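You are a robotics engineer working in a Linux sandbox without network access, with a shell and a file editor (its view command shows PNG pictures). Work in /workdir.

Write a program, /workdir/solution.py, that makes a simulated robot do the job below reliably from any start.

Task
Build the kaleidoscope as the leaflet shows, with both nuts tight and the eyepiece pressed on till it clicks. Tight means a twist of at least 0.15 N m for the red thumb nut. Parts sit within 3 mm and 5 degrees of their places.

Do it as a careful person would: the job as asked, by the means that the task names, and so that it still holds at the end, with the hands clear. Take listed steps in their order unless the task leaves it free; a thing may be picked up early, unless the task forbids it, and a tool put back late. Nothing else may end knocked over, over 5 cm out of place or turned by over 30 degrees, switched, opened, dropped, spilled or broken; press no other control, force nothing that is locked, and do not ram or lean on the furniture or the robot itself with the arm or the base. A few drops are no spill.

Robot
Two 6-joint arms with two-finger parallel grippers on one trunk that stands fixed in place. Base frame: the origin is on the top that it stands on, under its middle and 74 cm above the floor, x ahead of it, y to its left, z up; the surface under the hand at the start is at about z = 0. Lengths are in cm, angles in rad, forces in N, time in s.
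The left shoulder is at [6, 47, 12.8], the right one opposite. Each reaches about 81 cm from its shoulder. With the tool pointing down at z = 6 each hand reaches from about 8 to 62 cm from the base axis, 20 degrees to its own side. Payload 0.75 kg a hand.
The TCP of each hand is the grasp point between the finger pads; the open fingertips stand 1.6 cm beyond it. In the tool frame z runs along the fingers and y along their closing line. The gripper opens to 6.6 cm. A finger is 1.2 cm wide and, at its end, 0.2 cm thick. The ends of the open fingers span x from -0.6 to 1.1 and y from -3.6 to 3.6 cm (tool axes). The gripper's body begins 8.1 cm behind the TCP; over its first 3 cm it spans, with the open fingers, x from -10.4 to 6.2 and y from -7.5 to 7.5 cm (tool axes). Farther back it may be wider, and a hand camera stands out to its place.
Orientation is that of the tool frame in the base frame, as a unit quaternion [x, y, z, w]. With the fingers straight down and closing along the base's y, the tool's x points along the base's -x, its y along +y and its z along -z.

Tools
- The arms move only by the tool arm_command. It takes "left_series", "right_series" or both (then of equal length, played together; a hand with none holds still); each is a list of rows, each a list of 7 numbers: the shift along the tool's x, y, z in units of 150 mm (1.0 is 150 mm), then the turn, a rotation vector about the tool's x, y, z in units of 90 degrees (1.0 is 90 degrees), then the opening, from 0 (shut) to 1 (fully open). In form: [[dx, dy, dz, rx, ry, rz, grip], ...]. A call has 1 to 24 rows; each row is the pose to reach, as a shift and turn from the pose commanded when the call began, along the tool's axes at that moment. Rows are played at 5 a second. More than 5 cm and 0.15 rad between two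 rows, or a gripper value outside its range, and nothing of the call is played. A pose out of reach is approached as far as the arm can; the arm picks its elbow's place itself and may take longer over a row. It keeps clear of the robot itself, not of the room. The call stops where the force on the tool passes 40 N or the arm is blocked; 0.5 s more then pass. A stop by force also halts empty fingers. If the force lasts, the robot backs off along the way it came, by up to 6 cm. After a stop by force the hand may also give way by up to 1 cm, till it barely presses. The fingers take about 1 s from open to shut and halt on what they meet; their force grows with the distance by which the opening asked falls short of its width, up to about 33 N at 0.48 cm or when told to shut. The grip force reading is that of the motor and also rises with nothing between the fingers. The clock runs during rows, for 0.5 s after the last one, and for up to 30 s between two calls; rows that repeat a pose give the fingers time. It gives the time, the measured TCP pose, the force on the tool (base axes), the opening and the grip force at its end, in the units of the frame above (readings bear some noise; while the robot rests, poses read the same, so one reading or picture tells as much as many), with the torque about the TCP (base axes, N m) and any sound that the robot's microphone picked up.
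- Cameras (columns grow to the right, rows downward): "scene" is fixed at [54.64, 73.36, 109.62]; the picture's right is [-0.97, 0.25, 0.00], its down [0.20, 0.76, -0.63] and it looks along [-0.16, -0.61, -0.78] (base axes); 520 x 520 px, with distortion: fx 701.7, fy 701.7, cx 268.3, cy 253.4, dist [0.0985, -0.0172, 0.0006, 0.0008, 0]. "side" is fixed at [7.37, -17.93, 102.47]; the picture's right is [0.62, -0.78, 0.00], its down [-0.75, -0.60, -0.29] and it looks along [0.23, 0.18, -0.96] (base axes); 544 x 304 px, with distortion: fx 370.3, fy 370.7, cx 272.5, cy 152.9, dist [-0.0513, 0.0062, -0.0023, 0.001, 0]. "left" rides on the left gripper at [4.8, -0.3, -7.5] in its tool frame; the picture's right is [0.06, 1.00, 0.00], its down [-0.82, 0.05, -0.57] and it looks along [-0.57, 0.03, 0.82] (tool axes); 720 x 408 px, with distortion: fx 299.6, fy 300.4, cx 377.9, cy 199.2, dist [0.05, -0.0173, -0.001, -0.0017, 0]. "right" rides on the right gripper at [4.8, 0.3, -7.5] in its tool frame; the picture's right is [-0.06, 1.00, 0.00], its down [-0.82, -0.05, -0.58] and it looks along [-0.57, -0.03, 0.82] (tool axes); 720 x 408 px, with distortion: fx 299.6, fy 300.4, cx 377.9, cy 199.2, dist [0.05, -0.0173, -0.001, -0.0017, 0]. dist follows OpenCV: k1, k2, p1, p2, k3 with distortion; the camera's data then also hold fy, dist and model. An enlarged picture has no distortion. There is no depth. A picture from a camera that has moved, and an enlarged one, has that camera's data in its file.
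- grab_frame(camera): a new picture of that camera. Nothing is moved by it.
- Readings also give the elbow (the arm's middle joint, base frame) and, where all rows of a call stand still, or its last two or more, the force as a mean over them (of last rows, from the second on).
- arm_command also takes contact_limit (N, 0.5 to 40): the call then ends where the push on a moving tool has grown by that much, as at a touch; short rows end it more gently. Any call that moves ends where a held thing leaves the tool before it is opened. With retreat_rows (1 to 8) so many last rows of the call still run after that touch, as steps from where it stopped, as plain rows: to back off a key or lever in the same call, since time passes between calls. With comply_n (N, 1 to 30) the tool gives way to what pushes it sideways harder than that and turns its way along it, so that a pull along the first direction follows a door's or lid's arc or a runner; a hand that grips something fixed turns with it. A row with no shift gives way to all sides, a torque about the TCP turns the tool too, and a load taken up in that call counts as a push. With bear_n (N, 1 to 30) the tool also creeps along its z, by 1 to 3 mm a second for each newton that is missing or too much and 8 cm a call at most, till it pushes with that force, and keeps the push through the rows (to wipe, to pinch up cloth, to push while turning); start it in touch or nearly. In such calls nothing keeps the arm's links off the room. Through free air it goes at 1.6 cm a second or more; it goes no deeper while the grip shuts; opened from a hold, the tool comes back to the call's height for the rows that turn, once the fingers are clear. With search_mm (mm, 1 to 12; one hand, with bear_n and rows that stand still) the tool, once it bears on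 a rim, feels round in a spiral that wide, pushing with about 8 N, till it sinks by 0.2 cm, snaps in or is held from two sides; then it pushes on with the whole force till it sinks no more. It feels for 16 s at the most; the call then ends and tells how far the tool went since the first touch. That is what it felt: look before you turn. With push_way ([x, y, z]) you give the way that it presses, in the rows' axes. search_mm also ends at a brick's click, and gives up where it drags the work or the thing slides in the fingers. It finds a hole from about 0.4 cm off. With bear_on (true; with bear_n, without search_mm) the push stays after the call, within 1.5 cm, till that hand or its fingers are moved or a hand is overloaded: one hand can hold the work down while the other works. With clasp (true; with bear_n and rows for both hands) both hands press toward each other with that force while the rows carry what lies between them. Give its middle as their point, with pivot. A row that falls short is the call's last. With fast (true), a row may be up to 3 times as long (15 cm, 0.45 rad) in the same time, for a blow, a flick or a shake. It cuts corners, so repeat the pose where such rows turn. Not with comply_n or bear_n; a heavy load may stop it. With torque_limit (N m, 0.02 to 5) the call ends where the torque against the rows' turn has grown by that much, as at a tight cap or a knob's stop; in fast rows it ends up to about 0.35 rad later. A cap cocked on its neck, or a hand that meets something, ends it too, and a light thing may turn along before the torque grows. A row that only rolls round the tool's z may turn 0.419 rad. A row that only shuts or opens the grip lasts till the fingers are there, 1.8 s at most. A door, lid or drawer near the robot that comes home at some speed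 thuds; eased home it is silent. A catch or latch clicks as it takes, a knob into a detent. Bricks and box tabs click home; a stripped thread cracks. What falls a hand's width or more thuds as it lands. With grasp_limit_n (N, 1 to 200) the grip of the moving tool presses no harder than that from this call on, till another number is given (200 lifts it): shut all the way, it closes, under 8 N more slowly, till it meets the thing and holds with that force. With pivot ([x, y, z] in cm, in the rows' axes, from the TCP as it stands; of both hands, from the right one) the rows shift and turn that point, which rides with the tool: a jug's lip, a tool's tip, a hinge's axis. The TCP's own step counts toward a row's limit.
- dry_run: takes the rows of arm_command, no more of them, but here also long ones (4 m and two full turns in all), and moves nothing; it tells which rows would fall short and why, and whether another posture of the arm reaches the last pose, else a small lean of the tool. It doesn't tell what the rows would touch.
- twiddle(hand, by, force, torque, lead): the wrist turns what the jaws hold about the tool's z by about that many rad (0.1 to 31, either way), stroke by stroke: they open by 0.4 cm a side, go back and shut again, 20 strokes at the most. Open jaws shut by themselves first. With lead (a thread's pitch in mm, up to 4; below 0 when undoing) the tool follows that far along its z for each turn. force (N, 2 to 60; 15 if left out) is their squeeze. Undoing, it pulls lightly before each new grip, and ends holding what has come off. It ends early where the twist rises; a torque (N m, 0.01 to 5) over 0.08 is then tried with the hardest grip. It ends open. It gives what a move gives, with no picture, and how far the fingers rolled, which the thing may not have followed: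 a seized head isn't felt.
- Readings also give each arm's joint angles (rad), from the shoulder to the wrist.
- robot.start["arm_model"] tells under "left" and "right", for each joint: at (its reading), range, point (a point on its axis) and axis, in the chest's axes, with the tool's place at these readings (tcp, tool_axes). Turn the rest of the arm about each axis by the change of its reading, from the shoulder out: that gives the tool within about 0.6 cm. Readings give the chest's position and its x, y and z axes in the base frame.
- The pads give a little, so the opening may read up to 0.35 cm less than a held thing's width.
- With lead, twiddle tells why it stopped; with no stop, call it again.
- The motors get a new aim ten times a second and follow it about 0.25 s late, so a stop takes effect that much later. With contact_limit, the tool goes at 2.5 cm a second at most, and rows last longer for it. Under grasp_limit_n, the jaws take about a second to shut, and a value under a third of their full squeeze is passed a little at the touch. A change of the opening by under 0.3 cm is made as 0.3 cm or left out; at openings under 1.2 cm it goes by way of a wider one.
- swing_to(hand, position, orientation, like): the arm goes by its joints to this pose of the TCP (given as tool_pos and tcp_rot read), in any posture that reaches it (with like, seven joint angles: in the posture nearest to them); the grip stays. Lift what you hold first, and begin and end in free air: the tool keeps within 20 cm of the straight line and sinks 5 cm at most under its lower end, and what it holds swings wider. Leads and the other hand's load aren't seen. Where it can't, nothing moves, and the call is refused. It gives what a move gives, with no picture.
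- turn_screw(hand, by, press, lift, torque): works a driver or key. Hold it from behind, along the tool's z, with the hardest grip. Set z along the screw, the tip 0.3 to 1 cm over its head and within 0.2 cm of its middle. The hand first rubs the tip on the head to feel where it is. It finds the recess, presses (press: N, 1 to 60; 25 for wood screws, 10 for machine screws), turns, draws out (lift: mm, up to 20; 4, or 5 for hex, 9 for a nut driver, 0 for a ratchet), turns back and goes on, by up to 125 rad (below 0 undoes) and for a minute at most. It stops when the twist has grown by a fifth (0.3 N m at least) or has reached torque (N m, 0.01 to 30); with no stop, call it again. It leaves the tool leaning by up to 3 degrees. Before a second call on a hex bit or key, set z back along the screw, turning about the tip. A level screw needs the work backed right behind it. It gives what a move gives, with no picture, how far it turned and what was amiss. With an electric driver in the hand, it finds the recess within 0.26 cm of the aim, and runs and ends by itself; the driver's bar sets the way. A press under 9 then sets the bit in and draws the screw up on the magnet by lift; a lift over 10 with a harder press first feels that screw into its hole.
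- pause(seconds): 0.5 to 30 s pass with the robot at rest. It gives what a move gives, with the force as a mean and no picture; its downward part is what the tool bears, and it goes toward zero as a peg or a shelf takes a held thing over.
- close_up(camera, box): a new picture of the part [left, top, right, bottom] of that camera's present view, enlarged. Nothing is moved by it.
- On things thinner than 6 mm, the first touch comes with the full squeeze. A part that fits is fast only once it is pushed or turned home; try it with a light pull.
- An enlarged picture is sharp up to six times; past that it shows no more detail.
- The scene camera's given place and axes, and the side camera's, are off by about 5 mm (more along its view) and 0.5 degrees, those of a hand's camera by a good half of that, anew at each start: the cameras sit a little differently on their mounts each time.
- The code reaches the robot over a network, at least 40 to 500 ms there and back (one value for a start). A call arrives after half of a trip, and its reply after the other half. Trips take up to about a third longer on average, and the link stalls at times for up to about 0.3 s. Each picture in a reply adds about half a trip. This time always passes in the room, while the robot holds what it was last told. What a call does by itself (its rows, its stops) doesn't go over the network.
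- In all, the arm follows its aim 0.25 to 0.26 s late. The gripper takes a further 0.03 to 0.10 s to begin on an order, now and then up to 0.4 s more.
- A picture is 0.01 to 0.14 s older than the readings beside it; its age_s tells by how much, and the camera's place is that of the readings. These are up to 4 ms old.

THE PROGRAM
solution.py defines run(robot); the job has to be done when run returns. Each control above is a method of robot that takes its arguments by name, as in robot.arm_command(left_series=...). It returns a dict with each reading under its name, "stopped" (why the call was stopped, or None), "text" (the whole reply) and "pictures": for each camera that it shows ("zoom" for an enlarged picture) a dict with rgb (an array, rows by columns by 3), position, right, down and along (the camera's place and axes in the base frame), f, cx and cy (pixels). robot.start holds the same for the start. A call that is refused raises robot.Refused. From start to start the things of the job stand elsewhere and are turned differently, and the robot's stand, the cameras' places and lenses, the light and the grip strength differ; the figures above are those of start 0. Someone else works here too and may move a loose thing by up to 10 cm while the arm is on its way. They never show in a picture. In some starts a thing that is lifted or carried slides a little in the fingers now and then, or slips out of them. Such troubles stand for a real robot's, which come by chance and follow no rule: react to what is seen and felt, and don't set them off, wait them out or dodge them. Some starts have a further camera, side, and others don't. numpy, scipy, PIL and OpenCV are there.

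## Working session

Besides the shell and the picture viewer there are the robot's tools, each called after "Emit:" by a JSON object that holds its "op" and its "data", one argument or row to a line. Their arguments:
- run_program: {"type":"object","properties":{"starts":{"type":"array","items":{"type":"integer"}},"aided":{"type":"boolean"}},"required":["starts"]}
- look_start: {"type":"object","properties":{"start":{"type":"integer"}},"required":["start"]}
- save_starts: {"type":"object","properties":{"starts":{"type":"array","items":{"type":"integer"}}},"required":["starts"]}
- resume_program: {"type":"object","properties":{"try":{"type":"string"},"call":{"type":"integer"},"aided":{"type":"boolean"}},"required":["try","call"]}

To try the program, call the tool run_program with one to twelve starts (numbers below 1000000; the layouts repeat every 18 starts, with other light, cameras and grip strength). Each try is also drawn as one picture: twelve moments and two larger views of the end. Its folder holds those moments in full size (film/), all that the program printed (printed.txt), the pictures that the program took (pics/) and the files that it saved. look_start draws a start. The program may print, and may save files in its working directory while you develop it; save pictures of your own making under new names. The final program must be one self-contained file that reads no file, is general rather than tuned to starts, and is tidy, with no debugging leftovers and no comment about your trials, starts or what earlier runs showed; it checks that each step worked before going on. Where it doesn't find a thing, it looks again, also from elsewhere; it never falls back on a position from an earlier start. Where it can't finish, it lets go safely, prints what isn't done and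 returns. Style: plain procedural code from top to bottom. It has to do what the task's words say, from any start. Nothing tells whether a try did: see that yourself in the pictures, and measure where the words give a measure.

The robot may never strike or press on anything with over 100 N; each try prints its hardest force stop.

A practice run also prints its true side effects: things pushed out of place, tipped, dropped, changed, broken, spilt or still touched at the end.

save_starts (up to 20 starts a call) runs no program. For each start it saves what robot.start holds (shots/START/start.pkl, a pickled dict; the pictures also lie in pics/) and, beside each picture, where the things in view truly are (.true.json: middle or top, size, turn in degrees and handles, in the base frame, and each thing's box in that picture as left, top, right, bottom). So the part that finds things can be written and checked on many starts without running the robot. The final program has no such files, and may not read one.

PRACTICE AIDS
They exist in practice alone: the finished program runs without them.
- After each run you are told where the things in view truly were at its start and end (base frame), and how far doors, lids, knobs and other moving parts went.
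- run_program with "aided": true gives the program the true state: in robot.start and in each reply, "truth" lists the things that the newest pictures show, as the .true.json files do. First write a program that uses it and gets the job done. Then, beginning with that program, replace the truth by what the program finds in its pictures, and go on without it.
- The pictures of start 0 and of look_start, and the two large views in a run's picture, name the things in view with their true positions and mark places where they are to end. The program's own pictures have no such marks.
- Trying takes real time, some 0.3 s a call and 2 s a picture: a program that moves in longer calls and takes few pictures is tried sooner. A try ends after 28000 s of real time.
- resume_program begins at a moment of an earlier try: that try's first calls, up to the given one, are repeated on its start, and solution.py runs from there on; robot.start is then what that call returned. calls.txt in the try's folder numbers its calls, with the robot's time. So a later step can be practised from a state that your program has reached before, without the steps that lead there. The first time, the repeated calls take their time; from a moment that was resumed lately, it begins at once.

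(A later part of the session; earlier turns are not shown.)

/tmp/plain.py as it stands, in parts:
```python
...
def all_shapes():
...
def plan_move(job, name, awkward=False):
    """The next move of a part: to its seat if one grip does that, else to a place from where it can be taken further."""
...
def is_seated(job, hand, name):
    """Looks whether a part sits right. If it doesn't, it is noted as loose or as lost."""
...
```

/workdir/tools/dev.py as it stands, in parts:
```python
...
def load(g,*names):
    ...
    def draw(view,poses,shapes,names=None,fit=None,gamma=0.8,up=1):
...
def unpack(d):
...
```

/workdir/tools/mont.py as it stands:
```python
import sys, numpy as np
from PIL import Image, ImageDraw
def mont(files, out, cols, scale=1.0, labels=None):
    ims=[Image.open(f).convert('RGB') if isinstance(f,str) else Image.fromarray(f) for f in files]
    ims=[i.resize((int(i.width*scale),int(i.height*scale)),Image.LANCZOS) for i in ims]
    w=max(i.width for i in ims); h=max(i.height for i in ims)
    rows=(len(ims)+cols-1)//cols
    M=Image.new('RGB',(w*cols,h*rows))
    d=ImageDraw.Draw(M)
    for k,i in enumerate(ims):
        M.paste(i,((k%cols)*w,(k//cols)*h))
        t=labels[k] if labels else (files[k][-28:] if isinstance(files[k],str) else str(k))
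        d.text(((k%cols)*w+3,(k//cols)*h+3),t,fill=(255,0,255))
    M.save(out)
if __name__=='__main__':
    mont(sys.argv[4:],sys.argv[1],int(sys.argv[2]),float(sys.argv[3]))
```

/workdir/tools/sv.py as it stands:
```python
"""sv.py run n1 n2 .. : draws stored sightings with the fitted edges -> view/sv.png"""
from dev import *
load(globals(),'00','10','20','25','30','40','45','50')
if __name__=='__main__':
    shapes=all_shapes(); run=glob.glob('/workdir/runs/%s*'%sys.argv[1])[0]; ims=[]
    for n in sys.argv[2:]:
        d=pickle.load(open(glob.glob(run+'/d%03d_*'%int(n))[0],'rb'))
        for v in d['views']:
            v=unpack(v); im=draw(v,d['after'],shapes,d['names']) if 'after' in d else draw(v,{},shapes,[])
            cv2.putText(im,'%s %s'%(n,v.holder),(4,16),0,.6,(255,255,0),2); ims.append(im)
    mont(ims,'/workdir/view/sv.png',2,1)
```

```bash
cd /workdir && sed -n '286,293p;433,437p' runs/020_start5/calls.txt | cut -c1-260; ./py tools/sv.py 020_start5 27 28; grep -h "glide err.*over seat\|is_seated.*nut" runs/020*/log.txt | grep -B1 "is_seated.*nut" | grep -v "^--" | cut -c1-150 | grep -A1 glide | grep -v "^--" | head -50
```

```text
286 537.1 s arm_command
287 538.1 s arm_command
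288 539.6 s arm_command
289 540.7 s arm_command
290 542.4 s arm_command
291 542.5 s close_up
292 542.8 s close_up
293 543.4 s grab_frame
433 788.1 s close_up
434 788.4 s close_up
435 791.6 s arm_command
436 791.8 s close_up
437 796.5 s arm_command
 670 #354       glide err mm [0.7 0.1 1.6] over seat 0.61 F [1.0, 1.6, 7.5] T [-0.15, 0.11, -0.03] gap 2.27
 673 #360    is_seated axle nut True [ 0.02 -0.    0.6 ] lean 0.7 truth ([33.0, -3.4, 11.0], -51.0, 0, [10.1, 11.8]) foot ([34.0, -7.3, 6.8], -75.0, 0
 933 #570       glide err mm [-0.9 -0.7  1.1] over seat 0.56 F [-3.2, 8.5, 2.9] T [-0.19, 0.0, -0.05] gap 2.3
 936 #576    is_seated post nut True [-0.11  0.02  0.46] lean 0.5 truth ([35.6, -13.9, 13.1], 152.0, 0, [12.2, 14.0]) foot ([33.6, -7.4, 6.8], -73.0, 
 606 #318       glide err mm [-0.  -0.   1.5] over seat 0.60 F [1.1, -1.7, 4.2] T [-0.22, 0.03, 0.17] gap 2.25
 609 #324    is_seated axle nut True [ 0.07 -0.01  0.57] lean 1.1 truth ([36.0, 0.0, 11.0], -105.0, 0, [10.1, 11.8]) foot ([36.0, -4.0, 6.8], -90.0, 0
 785 #431       glide err mm [-0.4 -0.1  2.9] over seat 0.75 F [1.2, 0.8, 4.1] T [-0.07, -0.01, -0.15] gap 2.25
 788 #437    is_seated post nut True [-0.01 -0.01  0.54] lean 0.4 truth ([35.9, -10.9, 13.1], -42.0, 0, [12.2, 14.0]) foot ([35.7, -4.1, 6.8], -88.0, 
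 658 #368       glide err mm [ 0.  -0.3  0.7] over seat 0.52 F [0.6, 1.0, 5.4] T [-0.18, 0.07, 0.04] gap 2.3
 661 #374    is_seated axle nut True [-0.01 -0.01  0.61] lean 0.5 truth ([29.7, 4.5, 11.0], -178.0, 0, [10.1, 11.8]) foot ([29.8, 0.5, 6.8], -88.0, 0,
 865 #505       glide err mm [0.1 0.7 3.3] over seat 0.78 F [-1.0, -2.7, 6.9] T [-0.27, 0.06, 0.01] gap 2.3
 868 #511    is_seated post nut True [ 0.06 -0.03  0.54] lean 0.8 truth ([29.8, -5.4, 13.1], -168.0, 0, [12.2, 14.0]) foot ([29.0, 1.4, 6.8], -83.0, 0
 547 #317       glide err mm [0.8 0.4 2.2] over seat 0.67 F [1.3, -2.5, 11.2] T [0.16, 0.22, -0.01] gap 2.28
 550 #323    is_seated axle nut True [ 0.05 -0.01  0.62] lean 0.7 truth ([30.0, 2.9, 11.0], -127.0, 0, [10.1, 11.8]) foot ([30.1, -1.1, 6.8], -89.0, 0
 636 #303       glide err mm [-0.   0.2  2.1] over seat 0.66 F [1.1, 2.4, 8.9] T [-0.17, 0.25, 0.07] gap 2.26
 639 #309    is_seated axle nut True [ 0.   -0.03  0.63] lean 1.8 truth ([31.0, 0.0, 11.0], 169.0, 0, [10.1, 11.8]) foot ([31.0, -4.0, 6.8], -90.0, 0,
 831 #420       glide err mm [ 0.2 -0.   1.8] over seat 0.63 F [0.5, -0.3, 8.9] T [-0.15, 0.1, -0.02] gap 2.26
 834 #426    is_seated post nut True [-0.01 -0.02  0.63] lean 1.4 truth ([30.7, -11.4, 13.1], -107.0, 0, [12.2, 14.0]) foot ([31.0, -4.6, 6.8], -92.0,
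 541 #296       glide err mm [0.1 0.9 1.5] over seat 0.60 F [-0.6, -1.3, 6.8] T [-0.09, 0.13, 0.0] gap 2.31
 543 #302    is_seated axle nut True [-0.    0.01  0.59] lean 0.5 truth ([36.1, -5.7, 11.0], -154.0, 0, [10.1, 11.8]) foot ([36.1, -9.7, 6.8], -91.0, 
1224 #758       glide err mm [ 0.2 -0.3  0.6] over seat 0.52 F [-1.8, -1.3, 4.5] T [-0.07, -0.01, -0.03] gap 2.25
1227 #764    is_seated post nut True [0.06 0.02 0.52] lean 1.0 truth ([35.7, -16.6, 13.1], 18.0, 0, [12.2, 14.0]) foot ([35.6, -9.8, 6.8], -89.0, 0, [
 540 #288       glide err mm [0.9 1.2 3.5] over seat 0.80 F [1.7, 2.3, 9.6] T [-0.24, 0.08, 0.03] gap 2.3
 542 #294    is_seated axle nut False [-0.12 -0.04 -0.46] lean 7.2 truth ([17.8, 4.2, 1.9], 168.0, 0, [1.0, 2.8]) foot ([31.0, 1.0, 6.8], -90.0, 0, [1
 795 #441       glide err mm [-0.2 -1.7  4.4] over seat 0.89 F [1.7, -4.3, 3.6] T [0.16, 0.09, 0.0] gap 2.24
 815 #448    is_seated axle nut True [ 0.   -0.02  0.6 ] lean 0.6 truth ([31.1, -7.5, 11.0], -137.0, 0, [10.1, 11.8]) foot ([29.3, -3.9, 6.8], 118.0, 
 996 #571       glide err mm [ 0.2 -1.3  3.8] over seat 0.84 F [-0.3, 0.0, 3.9] T [0.09, 0.01, 0.13] gap 2.32
 998 #578    is_seated post nut False [0. 0. 0.] lean 0.0 truth ([31.5, -7.4, 10.4], -134.0, 0, [9.5, 11.2]) foot ([29.6, -3.9, 6.8], 119.0, 0, [1.0, 
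1327 #761       glide err mm [-0.2 -0.5  0.5] over seat 0.50 F [0.3, -2.8, 5.3] T [-0.17, 0.05, 0.11] gap 2.24
1329 #767    is_seated post nut True [-0.05  0.03  0.54] lean 0.6 truth ([26.3, 2.0, 13.1], -2.0, 0, [12.2, 14.0]) foot ([29.6, -3.9, 6.8], 119.0, 0, 
 615 #295       glide err mm [2.  2.1 3.9] over seat 0.84 F [0.1, 0.4, 9.6] T [-0.23, 0.07, 0.0] gap 2.26
 618 #302    is_seated axle nut False [0. 0. 0.] lean 0.0 truth ([16.0, 1.7, 1.2], 91.0, 90, [-0.5, 2.9]) foot ([31.0, 1.0, 6.8], -90.0, 0, [1.0, 12.5
1055 #501       glide err mm [-0.4 -0.7  2.7] over seat 0.73 F [0.4, -0.1, 4.3] T [0.02, 0.05, -0.13] gap 2.24
1058 #508    is_seated axle nut False [0. 0. 0.] lean 0.0 truth ([16.0, 1.7, 1.2], 91.0, 90, [-0.5, 2.9]) foot ([31.0, 1.0, 6.8], -90.0, 0, [1.0, 12.5
```

View /workdir/view/sv.png

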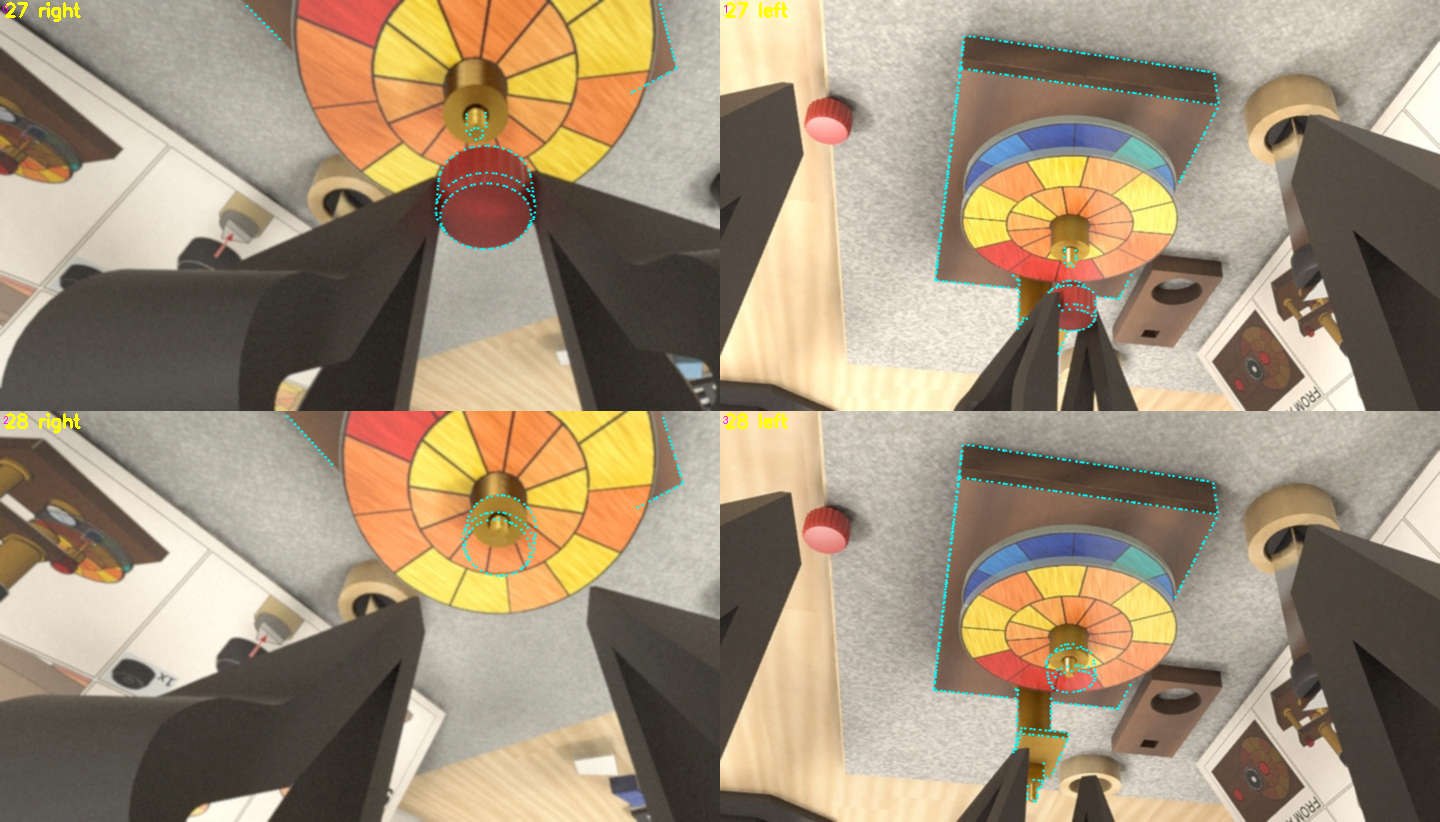

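```bash
cd /workdir && awk '/plan_move arm/{f=1} f' runs/020_start12/log.txt | cut -c1-200 | head -22; echo ...; tail -12 runs/020_start12/log.txt | cut -c1-200; echo; awk '/plan_move prism/{f=1} f' runs/020_start16/log.txt | cut -c1-200 | head -32
```

```text
 694 #475     plan_move arm True -> None cpu 0.4
 694 #475    plan_move arm -> None cpu 0.8
 694 #476    LOSE arm [ 41.29 -13.58   1.01] truth ([41.3, -14.0, 1.7], -89.0, 0, [1.0, 2.4])
 723 #491     look_round d39 7
 745 #502     look_round d40 6
 745 #502       best_pose arm 0.83 [ 41.29 -13.59   1.68] lean 0
 745 #502    search_for arm -> True cpu 4.2
 745 #502    plan_move arm -> right lean 0 cost 2.3 open 6.6 place None cpu 0.1
 751 #505      sight d41 right  arm 0.85/33 mm[0.2 0.1 0.3] deg[-0.6  0.1  0.1]
 753 #506       settle True 0 [0.5 0.2 0.1]
 756 #508    pick_up arm right lean 0 cost 2.3 open 6.6 place None -> True cpu 0.1
 760 #511      sight d42 right  foot 0.86/81 mm[-0.2  1.5 -0.2] deg[-0.1  0.1  0.2] | arm 0.89/78 mm[ 2.   0.3 -0.1] deg[ 0.1  0.  -0.2]
 766 #517       settle True 5 [ 0.3 -0.9 -0.7]
 767 #518       glide err mm [-0.7  0.2  0.4] over seat 0.64 F [1.8, 3.7, 6.3] T [-0.33, 0.13, -0.03] gap 5.08
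 769 #519       glide err mm [-0.5 -0.4  1.7] over seat -0.03 F [-1.0, 0.2, 11.1] T [-0.31, 0.21, -0.03] gap 5.08
 769 #519    insert right arm 0.0 -> True cpu 0.2
 771 #523     sight d43 right  foot 0.85/83 mm[ 0.2 -0.8  0.2] deg[-0.3  0.  -0. ] | arm 0.58/83 mm[ 1.6  0.1 -1.2] deg[ 4.2 -6.7  1.3]
 771 #525    is_seated arm False [-0.1   0.1  -0.14] lean 8.1 truth ([30.1, -3.6, 11.0], -89.0, 14, [9.0, 13.0]) foot ([30.0, -0.5, 6.8], -89.0, 0, [1.0, 12.5])
 771 #525    plan_move arm -> right lean 0 cost 1.6 open 6.6 place None cpu 0.1
 782 #529      sight d44 right  arm 0.81/33 mm[-0.9 -2.   1.9] deg[-3.9 -6.8 -0.9]
 786 #532       settle True 2 [ 0.8  0.  -1.3]
 790 #534    pick_up arm right lean 0 cost 1.6 open 6.6 place None -> True cpu 0.1
...
1166 #742       best_pose arm 0.38 [42.56 10.13  2.56] lean 4
1190 #753     look_round d62 5
1190 #753       best_pose arm 0.24 [38.56 50.49  1.35] lean 8
1208 #763     look_round d63 6
1208 #763       best_pose arm 0.36 [42.1   4.47  3.56] lean 11
1231 #775     look_round d64 6
1231 #775       best_pose arm 0.33 [39.58  1.91  2.99] lean 14
1252 #786     look_round d65 6
1252 #786       best_pose arm 0.33 [41.91 11.22  2.78] lean 12
1252 #786    search_for arm -> False cpu 30.2
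1252 #786   mount_part arm -> False cpu 36.8
1252 #786  do_step arm -> False cpu 36.8

 986 #519    plan_move prism -> right lean 30 cost 1.9 open 4.6 place None cpu 0.4
1000 #524      sight d55 right  prism 0.69/28 mm[-1.1 -2.7 -0.8] deg[1.  0.5 0.6]
1007 #528       settle True 3 [ 0.2 -0.4 -1.2]
1010 #530    pick_up prism right lean 30 cost 1.9 open 4.6 place None -> True cpu 0.1
1016 #534      sight d56 right  foot 0.85/70 mm[-0.7  0.3 -1.1] deg[0.3 0.1 0.2] | arm 0.79/30 mm[-0.6 -0.2 -1.2] deg[-0.   0.4  0.1] | tube 0.83/45 mm[-1.  -0.4 -1.8] deg[ 1.7 -0.9  0.1] | prism 0.68
1024 #538       settle True 3 [-0.4 -0.1  0.3]
1025 #539       glide err mm [0.2 0.  1.8] over seat 10.08 F [2.5, 5.5, 2.2] T [-0.09, 0.09, 0.02] gap 2.75
1027 #540       glide err mm [0.1 0.2 0.9] over seat 8.59 F [3.5, 6.6, 2.4] T [-0.09, 0.08, -0.01] gap 2.75
1029 #541       glide err mm [1.  0.6 0.9] over seat 7.19 F [3.1, 5.5, 2.8] T [-0.1, 0.05, 0.0] gap 2.75
1030 #542       glide err mm [0.5 0.  0.3] over seat 5.73 F [3.1, 5.9, 1.3] T [-0.08, 0.07, -0.01] gap 2.75
1032 #543       glide err mm [ 0.7 -0.2  1.3] over seat 4.43 F [-0.2, 0.6, -0.4] T [0.09, 0.0, 0.01] gap 2.75
1034 #544       glide err mm [ 0.6 -0.7  2.7] over seat 3.18 F [0.4, 1.1, 1.4] T [-0.1, 0.02, -0.01] gap 2.75
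1035 #545       glide err mm [ 1.  -0.6  1.8] over seat 1.69 F [-0.5, 0.1, 2.6] T [-0.13, 0.09, 0.0] gap 2.75
1036 #546       glide err mm [0.7 0.1 1.8] over seat 1.14 F [-0.5, 0.3, 0.7] T [0.07, 0.05, 0.0] gap 2.75
1036 #546    insert right prism -4.97418836818384 -> True cpu 1.4
1040 #550     sight d57 right  foot 0.72/70 mm[ 0.4 -0.1  1.8] deg[ 0.  -0.1  0.1] | arm 0.85/36 mm[0.2 0.1 1.8] deg[ 0.3 -0.6  0.2] | tube 0.84/61 mm[ 0.7 -0.6  1.9] deg[-1.7  0.9  0.4] | prism 0.65/
1040 #552    is_seated prism False [ 0.39 -0.04  0.07] lean 2.2 truth ([30.9, -5.0, 14.6], -88.0, 0, [8.7, 20.5]) foot ([30.9, -4.8, 6.8], -94.0, 0, [1.0, 12.5])
1040 #552    plan_move prism -> right lean 30 cost 2.0 open 4.6 place None cpu 0.3
1050 #556      sight d58 right  prism 0.65/10 mm[-1.3 -1.1 -1.4] deg[2.  0.3 1.5]
1055 #559       settle True 2 [ 0.2 -0.8  0.1]
1060 #563     LOSE prism [30.68 -4.93  8.75] truth ([30.9, -5.0, 14.6], -82.0, 0, [8.7, 20.5])
1060 #563    pick_up prism right lean 30 cost 2.0 open 4.6 place None -> False cpu 0.1
1075 #574     look_round d59 6
1075 #574       best_pose prism 0.66 [30.91 -5.   14.62] lean 4
1075 #574    search_for prism -> True cpu 1.9
1075 #574    plan_move prism -> right lean 30 cost 2.1 open 4.6 place None cpu 0.4
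1080 #576      sight d60 right  prism 0.65/11 mm[-3.1  1.3 -1.4] deg[ 1.5 -2.1 -1.1]
1087 #581       settle True 4 [0.4 0.7 0.5]
1091 #585     LOSE prism [30.99 -4.94  8.69] truth ([31.0, -5.0, 14.6], -74.0, 0, [8.7, 20.5])
1091 #585    pick_up prism right lean 30 cost 2.1 open 4.6 place None -> False cpu 0.2
1108 #596     look_round d61 6
1108 #596       best_pose prism 0.57 [30.97 -4.81 14.65] lean 4
```

```bash
cd /workdir && ./py tools/sv.py 020_start12 42 43 && cp view/sv.png view/a.png && ./py tools/sv.py 020_start16 55 56 57; awk '/plan_move arm/{f=1} f' runs/020_start12/log.txt | cut -c1-200 | sed -n '23,36p'
```

```text
 793 #537      sight d45 right  foot 0.86/88 mm[-0.2  0.7 -0.1] deg[ 0.3 -0.1  0. ] | arm 0.87/76 mm[ 1.4 -0.5  0.3] deg[-0.4  0.2 -3. ]
 799 #542       settle True 4 [0.3 0.1 0.5]
 801 #543       glide err mm [0.9 1.3 3.4] over seat 0.93 F [1.0, 1.2, 6.0] T [-0.26, 0.12, -0.06] gap 5.12
 802 #544       glide err mm [0.9 0.4 4.2] over seat 0.22 F [-0.7, -0.2, 6.0] T [-0.2, 0.01, -0.09] gap 5.12
 809 #545        ! arm_command ['the right tool went since the first touch: [0.07, -0.04, -0.26]', 'stopped in row 1 (right hand): it sank and bears again, or is held from two sides; the commanded pos
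 809 #545    insert right arm 0.0 -> True cpu 0.3
 811 #549     sight d46 right  foot 0.81/88 mm[ 0.3 -1.6 -0.1] deg[-0.3 -0.  -0.1] | arm 0.45/76 mm[ 3.   1.3 -2.9] deg[ 1.8 -0.9  2.9]
 811 #550    LOSE arm [30.03 -3.41 10.22] truth ([30.3, -3.6, 11.0], -88.0, 19, [8.6, 13.5])
 811 #552    is_seated arm False [0. 0. 0.] lean 0.0 truth ([30.3, -3.6, 11.0], -88.0, 19, [8.6, 13.5]) foot ([30.0, -0.5, 6.8], -89.0, 0, [1.0, 12.5])
 836 #564     look_round d47 6
 836 #564       best_pose arm 0.37 [30.13 -3.25 10.93] lean 5
 858 #577     look_round d48 7
 910 #603     look_round d49 12
 935 #614     look_round d50 5
```

View /workdir/view/a.png

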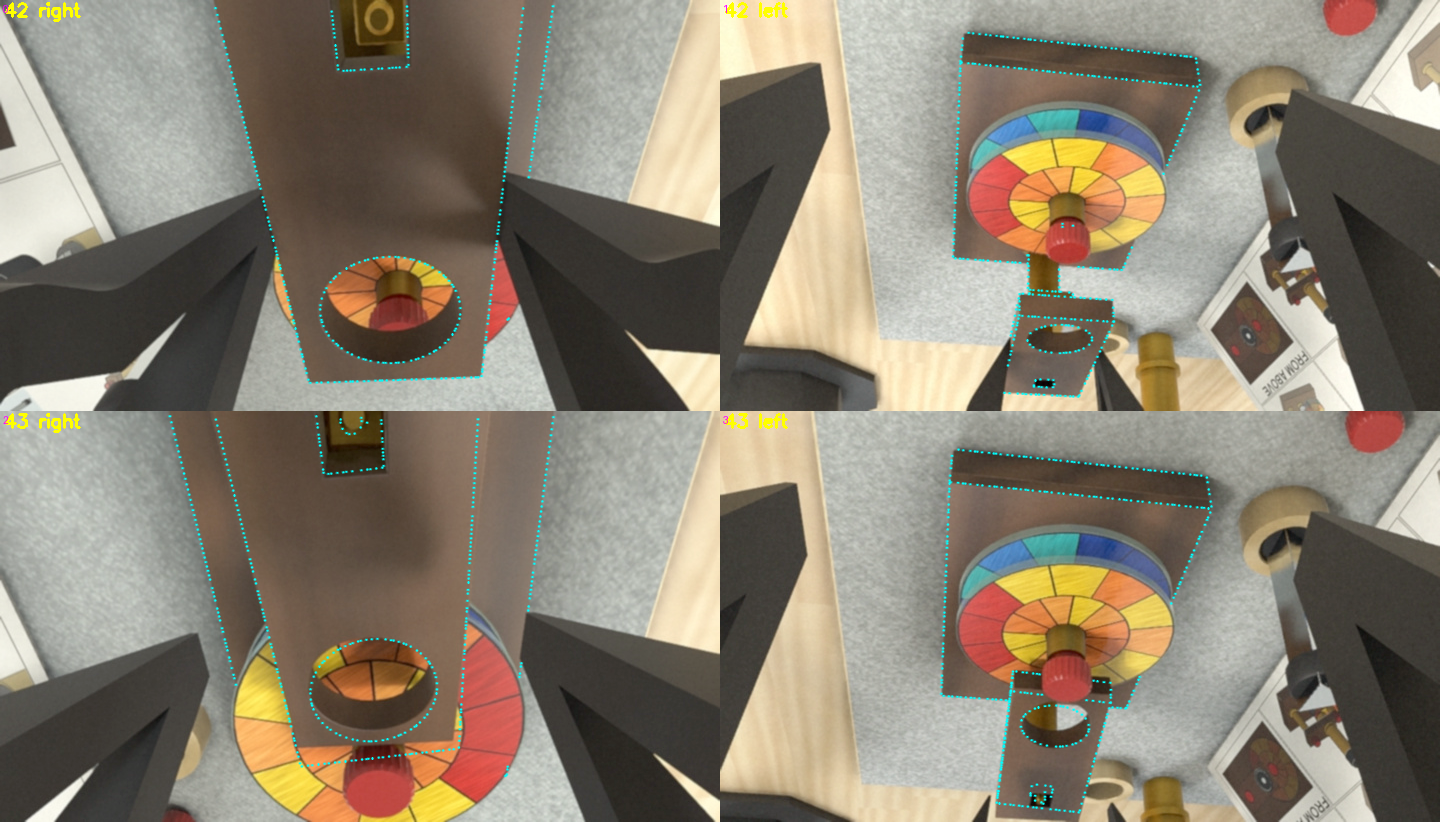

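View /workdir/view/sv.png

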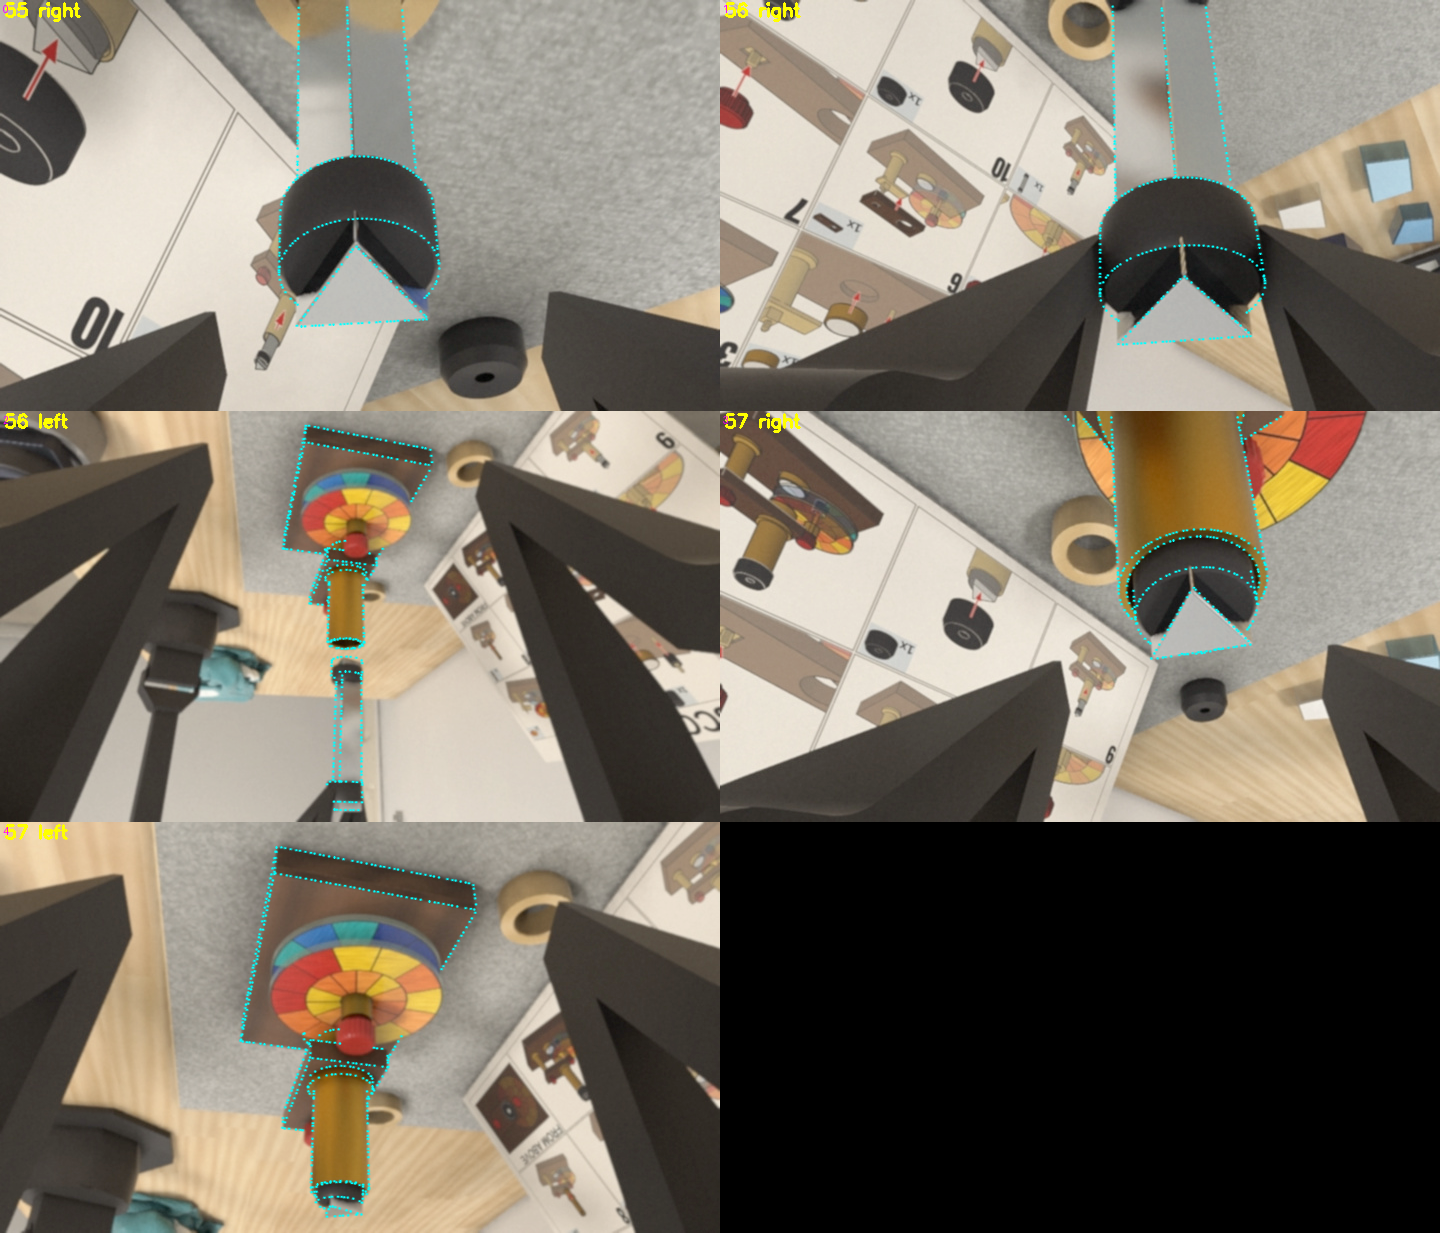

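```bash
cd /workdir && for k in 0 1 3 7 11 12 16; do echo "== $k"; awk '/plan_move arm/{f=1} /do_step arm/{f=0} f' runs/020_start$k/log.txt | grep "is_seated\|glide err\|plan_move arm -> [lr]\|sight.*foot" | sed 's/foot [0-9.]*\/[0-9]* mm[^|]*|//; s/foot (\[.*//' | cut -c1-140 | head -6; done
```

```text
== 0
 826 #510    plan_move arm -> right lean 0 cost 2.7 open 6.6 place None cpu 0.1
 850 #521      sight d45 right   arm 0.86/76 mm[-0.4  0.1  0.4] deg[ 0.1 -0.1  0.1]
 854 #523       glide err mm [-0.1  0.1  0.4] over seat 0.64 F [0.4, 0.4, 1.1] T [-0.09, 0.11, 0.01] gap 5.08
 855 #524       glide err mm [-0.3  0.3  2.6] over seat 0.06 F [-0.9, 0.0, 9.4] T [-0.01, 0.04, 0.01] gap 5.08
 858 #528     sight d46 right   arm 0.84/81 mm[ 0.3 -0.2  0.5] deg[-0.1  0.1 -0.1]
 858 #530    is_seated arm True [-0.    0.01  0.03] lean 0.0 truth ([34.5, -10.5, 10.9], -73.0, 0, [10.2, 11.6]) 
== 1
 707 #388    plan_move arm -> right lean 0 cost 1.7 open 6.6 place None cpu 0.1
 736 #402      sight d39 right   arm 0.88/76 mm[-1.   0.6  0.7] deg[-0.1 -0.1  0. ]
 740 #405       glide err mm [-0.  -1.  -1.5] over seat 0.45 F [-0.9, -1.8, 0.4] T [0.05, -0.09, 0.03] gap 5.08
 742 #406       glide err mm [ 0.3 -0.4  2.1] over seat 0.01 F [-0.8, -1.5, 10.1] T [0.01, 0.21, 0.02] gap 5.08
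 744 #410     sight d40 right   arm 0.84/78 mm[-0.2 -0.4 -0.3] deg[ 0.3 -0.  -0. ]
 744 #412    is_seated arm True [-0.01 -0.02  0.01] lean 0.3 truth ([35.8, -7.2, 10.9], -88.0, 0, [10.2, 11.6]) 
== 3
 703 #461    plan_move arm -> right lean 0 cost 2.0 open 6.6 place None cpu 0.1
 731 #473      sight d39 right   arm 0.87/78 mm[ 1.  -0.1 -0.1] deg[-0.1 -0.  -0.3]
 736 #476       glide err mm [0.3 0.  1.3] over seat 0.73 F [0.7, -0.3, 2.2] T [-0.17, 0.06, 0.01] gap 5.07
 737 #477       glide err mm [-0.4 -1.   2. ] over seat -0.01 F [0.4, 0.6, 5.7] T [-0.15, 0.14, 0.01] gap 5.07
 740 #481     sight d40 right   arm 0.82/84 mm[ 0.1 -1.8  0.2] deg[ 0.  -0.1 -0.3]
 740 #483    is_seated arm True [ 0.06 -0.03  0.02] lean 0.1 truth ([35.6, -13.0, 10.9], -89.0, 0, [10.2, 11.6]) 
== 7
 918 #522    plan_move arm -> right lean 0 cost 2.2 open 6.6 place None cpu 0.1
 948 #537      sight d52 right   arm 0.87/80 mm[ 0.8  0.9 -2.2] deg[-0.5  2.1  0.2]
 954 #542       glide err mm [1.1 0.1 3. ] over seat 0.90 F [0.8, 2.7, 6.8] T [-0.01, 0.13, 0.07] gap 5.09
 955 #543       glide err mm [ 0.9 -0.6  4. ] over seat 0.20 F [0.1, -1.3, 6.1] T [-0.05, 0.12, 0.07] gap 5.09
 958 #547     sight d53 right   arm 0.88/85 mm[ 0.4 -0.2  0.1] deg[-0.7  0.   0.6]
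 958 #549    is_seated arm True [ 0.   -0.03  0.02] lean 0.7 truth ([28.0, -1.1, 10.9], 120.0, 0, [10.2, 11.6]) 
== 11
 813 #470    plan_move arm -> right lean 0 cost 2.2 open 6.6 place None cpu 0.1
 830 #481      sight d47 right   arm 0.87/82 mm[-1.4 -0.3  0.4] deg[-0.   0.   0.3]
 833 #483       glide err mm [ 0.8 -1.2  0.9] over seat 0.69 F [0.3, -0.5, 1.8] T [-0.18, 0.06, -0.01] gap 5.08
 834 #484       glide err mm [ 1.  -1.   1.4] over seat -0.06 F [-0.1, -1.6, 7.0] T [-0.16, 0.16, 0.03] gap 5.08
 837 #488     sight d48 right   arm 0.88/77 mm[ 0.5 -0.7 -0.1] deg[-0.2 -0.1 -0.3]
 837 #490    is_seated arm True [ 0.    0.03 -0.01] lean 0.2 truth ([29.4, -1.8, 10.9], -83.0, 0, [10.2, 11.6]) 
== 12
 745 #502    plan_move arm -> right lean 0 cost 2.3 open 6.6 place None cpu 0.1
 760 #511      sight d42 right   arm 0.89/78 mm[ 2.   0.3 -0.1] deg[ 0.1  0.  -0.2]
 767 #518       glide err mm [-0.7  0.2  0.4] over seat 0.64 F [1.8, 3.7, 6.3] T [-0.33, 0.13, -0.03] gap 5.08
 769 #519       glide err mm [-0.5 -0.4  1.7] over seat -0.03 F [-1.0, 0.2, 11.1] T [-0.31, 0.21, -0.03] gap 5.08
 771 #523     sight d43 right   arm 0.58/83 mm[ 1.6  0.1 -1.2] deg[ 4.2 -6.7  1.3]
 771 #525    is_seated arm False [-0.1   0.1  -0.14] lean 8.1 truth ([30.1, -3.6, 11.0], -89.0, 14, [9.0, 13.0]) 
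== 16
 763 #384    plan_move arm -> right lean 0 cost 1.9 open 6.6 place None cpu 0.1
 790 #396      sight d39 right   arm 0.86/76 mm[-0.7 -0.1  0.1] deg[-0.1  0.   0.2]
 796 #400       glide err mm [ 0.4 -0.5 -0.5] over seat 0.55 F [-0.2, 1.0, 1.9] T [-0.1, 0.04, -0.01] gap 5.09
 797 #401       glide err mm [ 0.4 -0.4  2.1] over seat 0.00 F [-0.2, 0.8, 10.2] T [-0.17, 0.21, -0.03] gap 5.09
 800 #405     sight d40 right   arm 0.84/83 mm[ 0.2 -1.3  0.2] deg[-0.3  0.   0.1]
 800 #407    is_seated arm True [ 0.01 -0.01  0.03] lean 0.2 truth ([30.8, -7.8, 10.9], -92.0, 0, [10.2, 11.6]) 
```

```bash
cd /workdir && cat > tools/ev.sh <<'E'
#!/bin/bash
# events of a run: failures, losses, stops, sounds
for d in /workdir/runs/$1*; do echo "== $(basename $d) $(tail -1 $d/printed.txt)"; grep -E "LOSE|-> False|-> None cpu.*plan|plan_move.*-> None|is_seated.*False|heard|stopped|search_for|set_aside|ALT" $d/log.txt | grep -v "torque grew\|sank and bears\|heard: snap\|plan_move [a-z ]* True" | sed 's/foot [0-9.]*\/[0-9]* mm[^|]*|//; s/ foot (\[.*//; s/ cpu.*//; s/  */ /g; s/the commanded pose is now the measured one//; s/arm_command//' | cut -c1-${3:-150} | head -${2:-12}; done
E
chmod +x tools/ev.sh; for k in 0 1 3 7 11; do tools/ev.sh 020_start$k 22 | awk -v k="start$k " '/^==/{f=index($0,k)} f'; done
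```

```text
== 020_start0 The kaleidoscope is built.
 350 #165 LOSE spacer [29.16 28.17 0.09] truth ([30.9, 37.6, 0.9], -78.0, 0, [0.0, 1.8])
 350 #165 pick_up spacer left lean 15 cost 2.1 open 3.5 place None -> False
 397 #189 search_for spacer -> True
== 020_start1 The kaleidoscope is built.
 909 #511 sight d53 right ALT arm 0.81/49 mm[-0.4 -0.5 -0.1] deg[ 0.3 -0.2 -0.6] | tube 0.55/88 mm[ 1. -0.8 -11. ] deg[-0.7 0.2 0.1]
== 020_start3 The kaleidoscope is built.
 760 #495 LOSE post nut [ 44.25 -34.61 1.17] truth ([44.5, -34.2, 1.9], -148.0, 0, [1.0, 2.8])
 760 #495 pick_up post nut right lean 0 cost 5.7 open 3.2 place None -> False
 800 #518 search_for post nut -> True
 816 #529 LOSE post nut [ 44.25 -34.61 1.21] truth ([44.6, -34.2, 1.9], -148.0, 0, [1.0, 2.8])
 816 #529 pick_up post nut right lean 0 cost 5.7 open 3.2 place None -> False
 867 #555 search_for post nut -> True
 875 #558 !  ['stops so far: 1, the hardest at 47 N', 'stopped in row 4 (right hand): the force on the tool passed its limit at 47 N (the readings are
 878 #561 LOSE post nut [ 44.32 -34.62 1.21] truth ([44.6, -34.2, 1.9], -148.0, 0, [1.0, 2.8])
 878 #561 pick_up post nut right lean 0 cost 5.7 open 3.2 place None -> False
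 923 #586 search_for post nut -> True
 940 #597 LOSE post nut [ 44.25 -34.61 1.19] truth ([44.6, -34.2, 1.9], -148.0, 0, [1.0, 2.8])
 940 #597 pick_up post nut right lean 0 cost 5.7 open 3.2 place None -> False
 988 #623 search_for post nut -> True
1005 #634 LOSE post nut [ 44.3 -34.6 1.18] truth ([44.5, -34.1, 2.1], -147.0, 18, [0.7, 3.4])
1005 #634 pick_up post nut right lean 0 cost 5.6 open 3.2 place None -> False
1052 #660 search_for post nut -> True
1062 #663 !  ['stops so far: 2, the hardest at 48 N', 'stopped in row 5 (right hand): the force on the tool passed its limit at 48 N (the readings are
1065 #666 LOSE post nut [ 44.51 -34.7 1.55] truth ([44.5, -34.1, 2.1], -147.0, 18, [0.7, 3.4])
1065 #666 pick_up post nut right lean 0 cost 6.1 open 3.2 place None -> False
1112 #692 search_for post nut -> True
1128 #700 !  ['heard: thud', 'stops so far: 2, the hardest at 48 N', 'stopped in row 12 (right hand): the held thing left the tool; ']
1128 #700 travel right [ 35.89 -16.55 17.15] -> False
== 020_start7 The kaleidoscope is built.
 396 #205 LOSE mirror [48.99 8.69 1.02] truth ([48.8, 8.7, 2.0], 86.0, 0, [1.0, 2.9])
 396 #205 pick_up mirror left lean 0 cost 4.2 open 5.5 place None -> False
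 455 #234 search_for mirror -> True
 479 #245 sight d19 left ALT mirror 0.79/43 mm[-6.9 9.6 5.6] deg[-52.3 12.9 -0.2]
 488 #247 !  ['stops so far: 1, the hardest at 49 N', 'stopped in row 11 (left hand): the force on the tool passed its limit at 49 N (the readings are
 488 #247 travel left [29.12 -4.44 7.12] -> False
 488 #247 insert left mirror -4.188790204786391 -> False
 501 #255 set_aside left mirror -> None
 586 #305 LOSE blue wheel [37.1 13.29 1.14] truth ([43.9, 15.0, 2.0], -2.0, 0, [1.0, 3.0])
 586 #305 pick_up blue wheel left lean 15 cost 3.4 open 3.7 place None -> False
 636 #331 search_for blue wheel -> True
 998 #575 sight d56 left ALT post nut 0.46/29 mm[-2.9 -2.9 10.4] deg[ 4.8 -10.7 0. ]
 998 #576 LOSE post nut [26.37 2. 12.3 ] truth ([27.9, 0.1, 12.8], 170.0, 90, [11.1, 14.5])
 998 #578 is_seated post nut False [0. 0. 0.] lean 0.0 truth ([31.5, -7.4, 10.4], -134.0, 0, [9.5, 11.2])
1302 #746 search_for post nut -> True
== 020_start11 The kaleidoscope is built.
 556 #304 insert right orange wheel -2.8797932657906435 -> False
 568 #312 set_aside right orange wheel -> None
 758 #436 !  ['stopped in row 14 (left hand): the held thing left the tool; ']
 761 #442 plan_move arm -> None
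 761 #443 LOSE arm [ 41.27 -12.46 1.01] truth ([41.3, -12.2, 1.7], -88.0, 0, [1.0, 2.4])
 813 #470 search_for arm -> True
 982 #587 !  ['stopped in row 16 (right hand): the held thing left the tool; ']
 982 #587 travel right [29.14 0.88 20.33] -> False
 982 #587 insert right tube 2.0943951023931957 -> False
 985 #590 LOSE tube [28.81 0.92 14.73] truth ([28.2, 1.8, 13.3], 67.0, 90, [10.2, 16.5])
 985 #590 set_aside right tube -> None
1270 #748 search_for tube -> True
1387 #820 is_seated prism False [-0.26 -0.05 0.01] lean 1.9 truth ([29.1, 1.0, 14.6], -114.0, 0, [8.7, 20.5])
1402 #828 !  ['stopped in row 6 (left hand): the held thing left the tool; ']
1405 #831 LOSE prism [28.98 1.4 12.56] truth ([29.0, 1.1, 14.6], -111.0, 0, [8.7, 20.5])
1405 #831 pick_up prism left lean 30 cost 2.2 open 4.6 place None -> False
1417 #843 search_for prism -> True
```

```bash
cd /workdir && awk '/plan_move post nut/{f=1} f' runs/020_start3/log.txt | cut -c1-160 | head -8;  awk '/plan_move post nut/{f=1} f' runs/020_start3/log.txt | grep -A8 "^1112" | cut -c1-160; cat > /tmp/q3.py <<'E'
from dev import *
load(globals(),'00','10','20','25','30','40','45','50')
shapes=all_shapes(); ims=[]
fs=sorted(glob.glob('runs/020_start3/d*'))
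for f in fs:
    n=int(f.split('/d')[-1][:3])
    if n in map(int,sys.argv[1:]):
        d=pickle.load(open(f,'rb'))
        for v in d['views'][-2:]:
            v=unpack(v); P=d.get('after') or d['poses']; im=draw(v,P,shapes,['board']+['post nut']*('post nut' in P)); cv2.putText(im,'%s'%n,(4,16),0,.6,(255,255,0),2); ims.append(im)
mont(ims,'view/sv.png',2,1)
E
./py /tmp/q3.py 41 43 44
```

```text
 740 #483     plan_move post nut True -> right lean 0 cost 5.7 open 3.2 place None cpu 0.5
 740 #483    plan_move post nut -> right lean 0 cost 5.7 open 3.2 place None cpu 0.8
 750 #486      sight d41 right  post nut 0.82/10 mm[-0.9 -0.4 -0.3] deg[-0.1 -0.3 -0. ]
 757 #492       settle False 5 [0.6 0.1 4.8]
 760 #495     LOSE post nut [ 44.25 -34.61   1.17] truth ([44.5, -34.2, 1.9], -148.0, 0, [1.0, 2.8])
 760 #495    pick_up post nut right lean 0 cost 5.7 open 3.2 place None -> False cpu 0.2
 784 #509     look_round d42 7
 800 #518     look_round d43 5
1112 #692         ! arm_command ['stops so far: 2, the hardest at 48 N']
1112 #692     look_round d58 5
1112 #692       best_pose post nut 0.80 [ 44.32 -34.53   2.37] lean 18
1112 #692    search_for post nut -> True cpu 3.8
1112 #692     plan_move post nut True -> right lean 0 cost 6.0 open 3.2 place None cpu 1.1
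1112 #692    plan_move post nut -> right lean 0 cost 6.0 open 3.2 place None cpu 1.5
1118 #693         ! arm_command ['stops so far: 2, the hardest at 48 N']
1118 #694      sight d59 right  post nut 0.79/11 mm[-0.8 -0.2  0.3] deg[ 0.4  0.4 -1. ]
1120 #695        ! arm_command ['stops so far: 2, the hardest at 48 N']
1121 #696        ! arm_command ['stops so far: 2, the hardest at 48 N']
1122 #697        ! arm_command ['stops so far: 2, the hardest at 48 N']
1122 #697       settle True 2 [ 0.9  0.7 -0.2]
1123 #698        ! arm_command ['stops so far: 2, the hardest at 48 N']
1125 #699        ! arm_command ['stops so far: 2, the hardest at 48 N']
```

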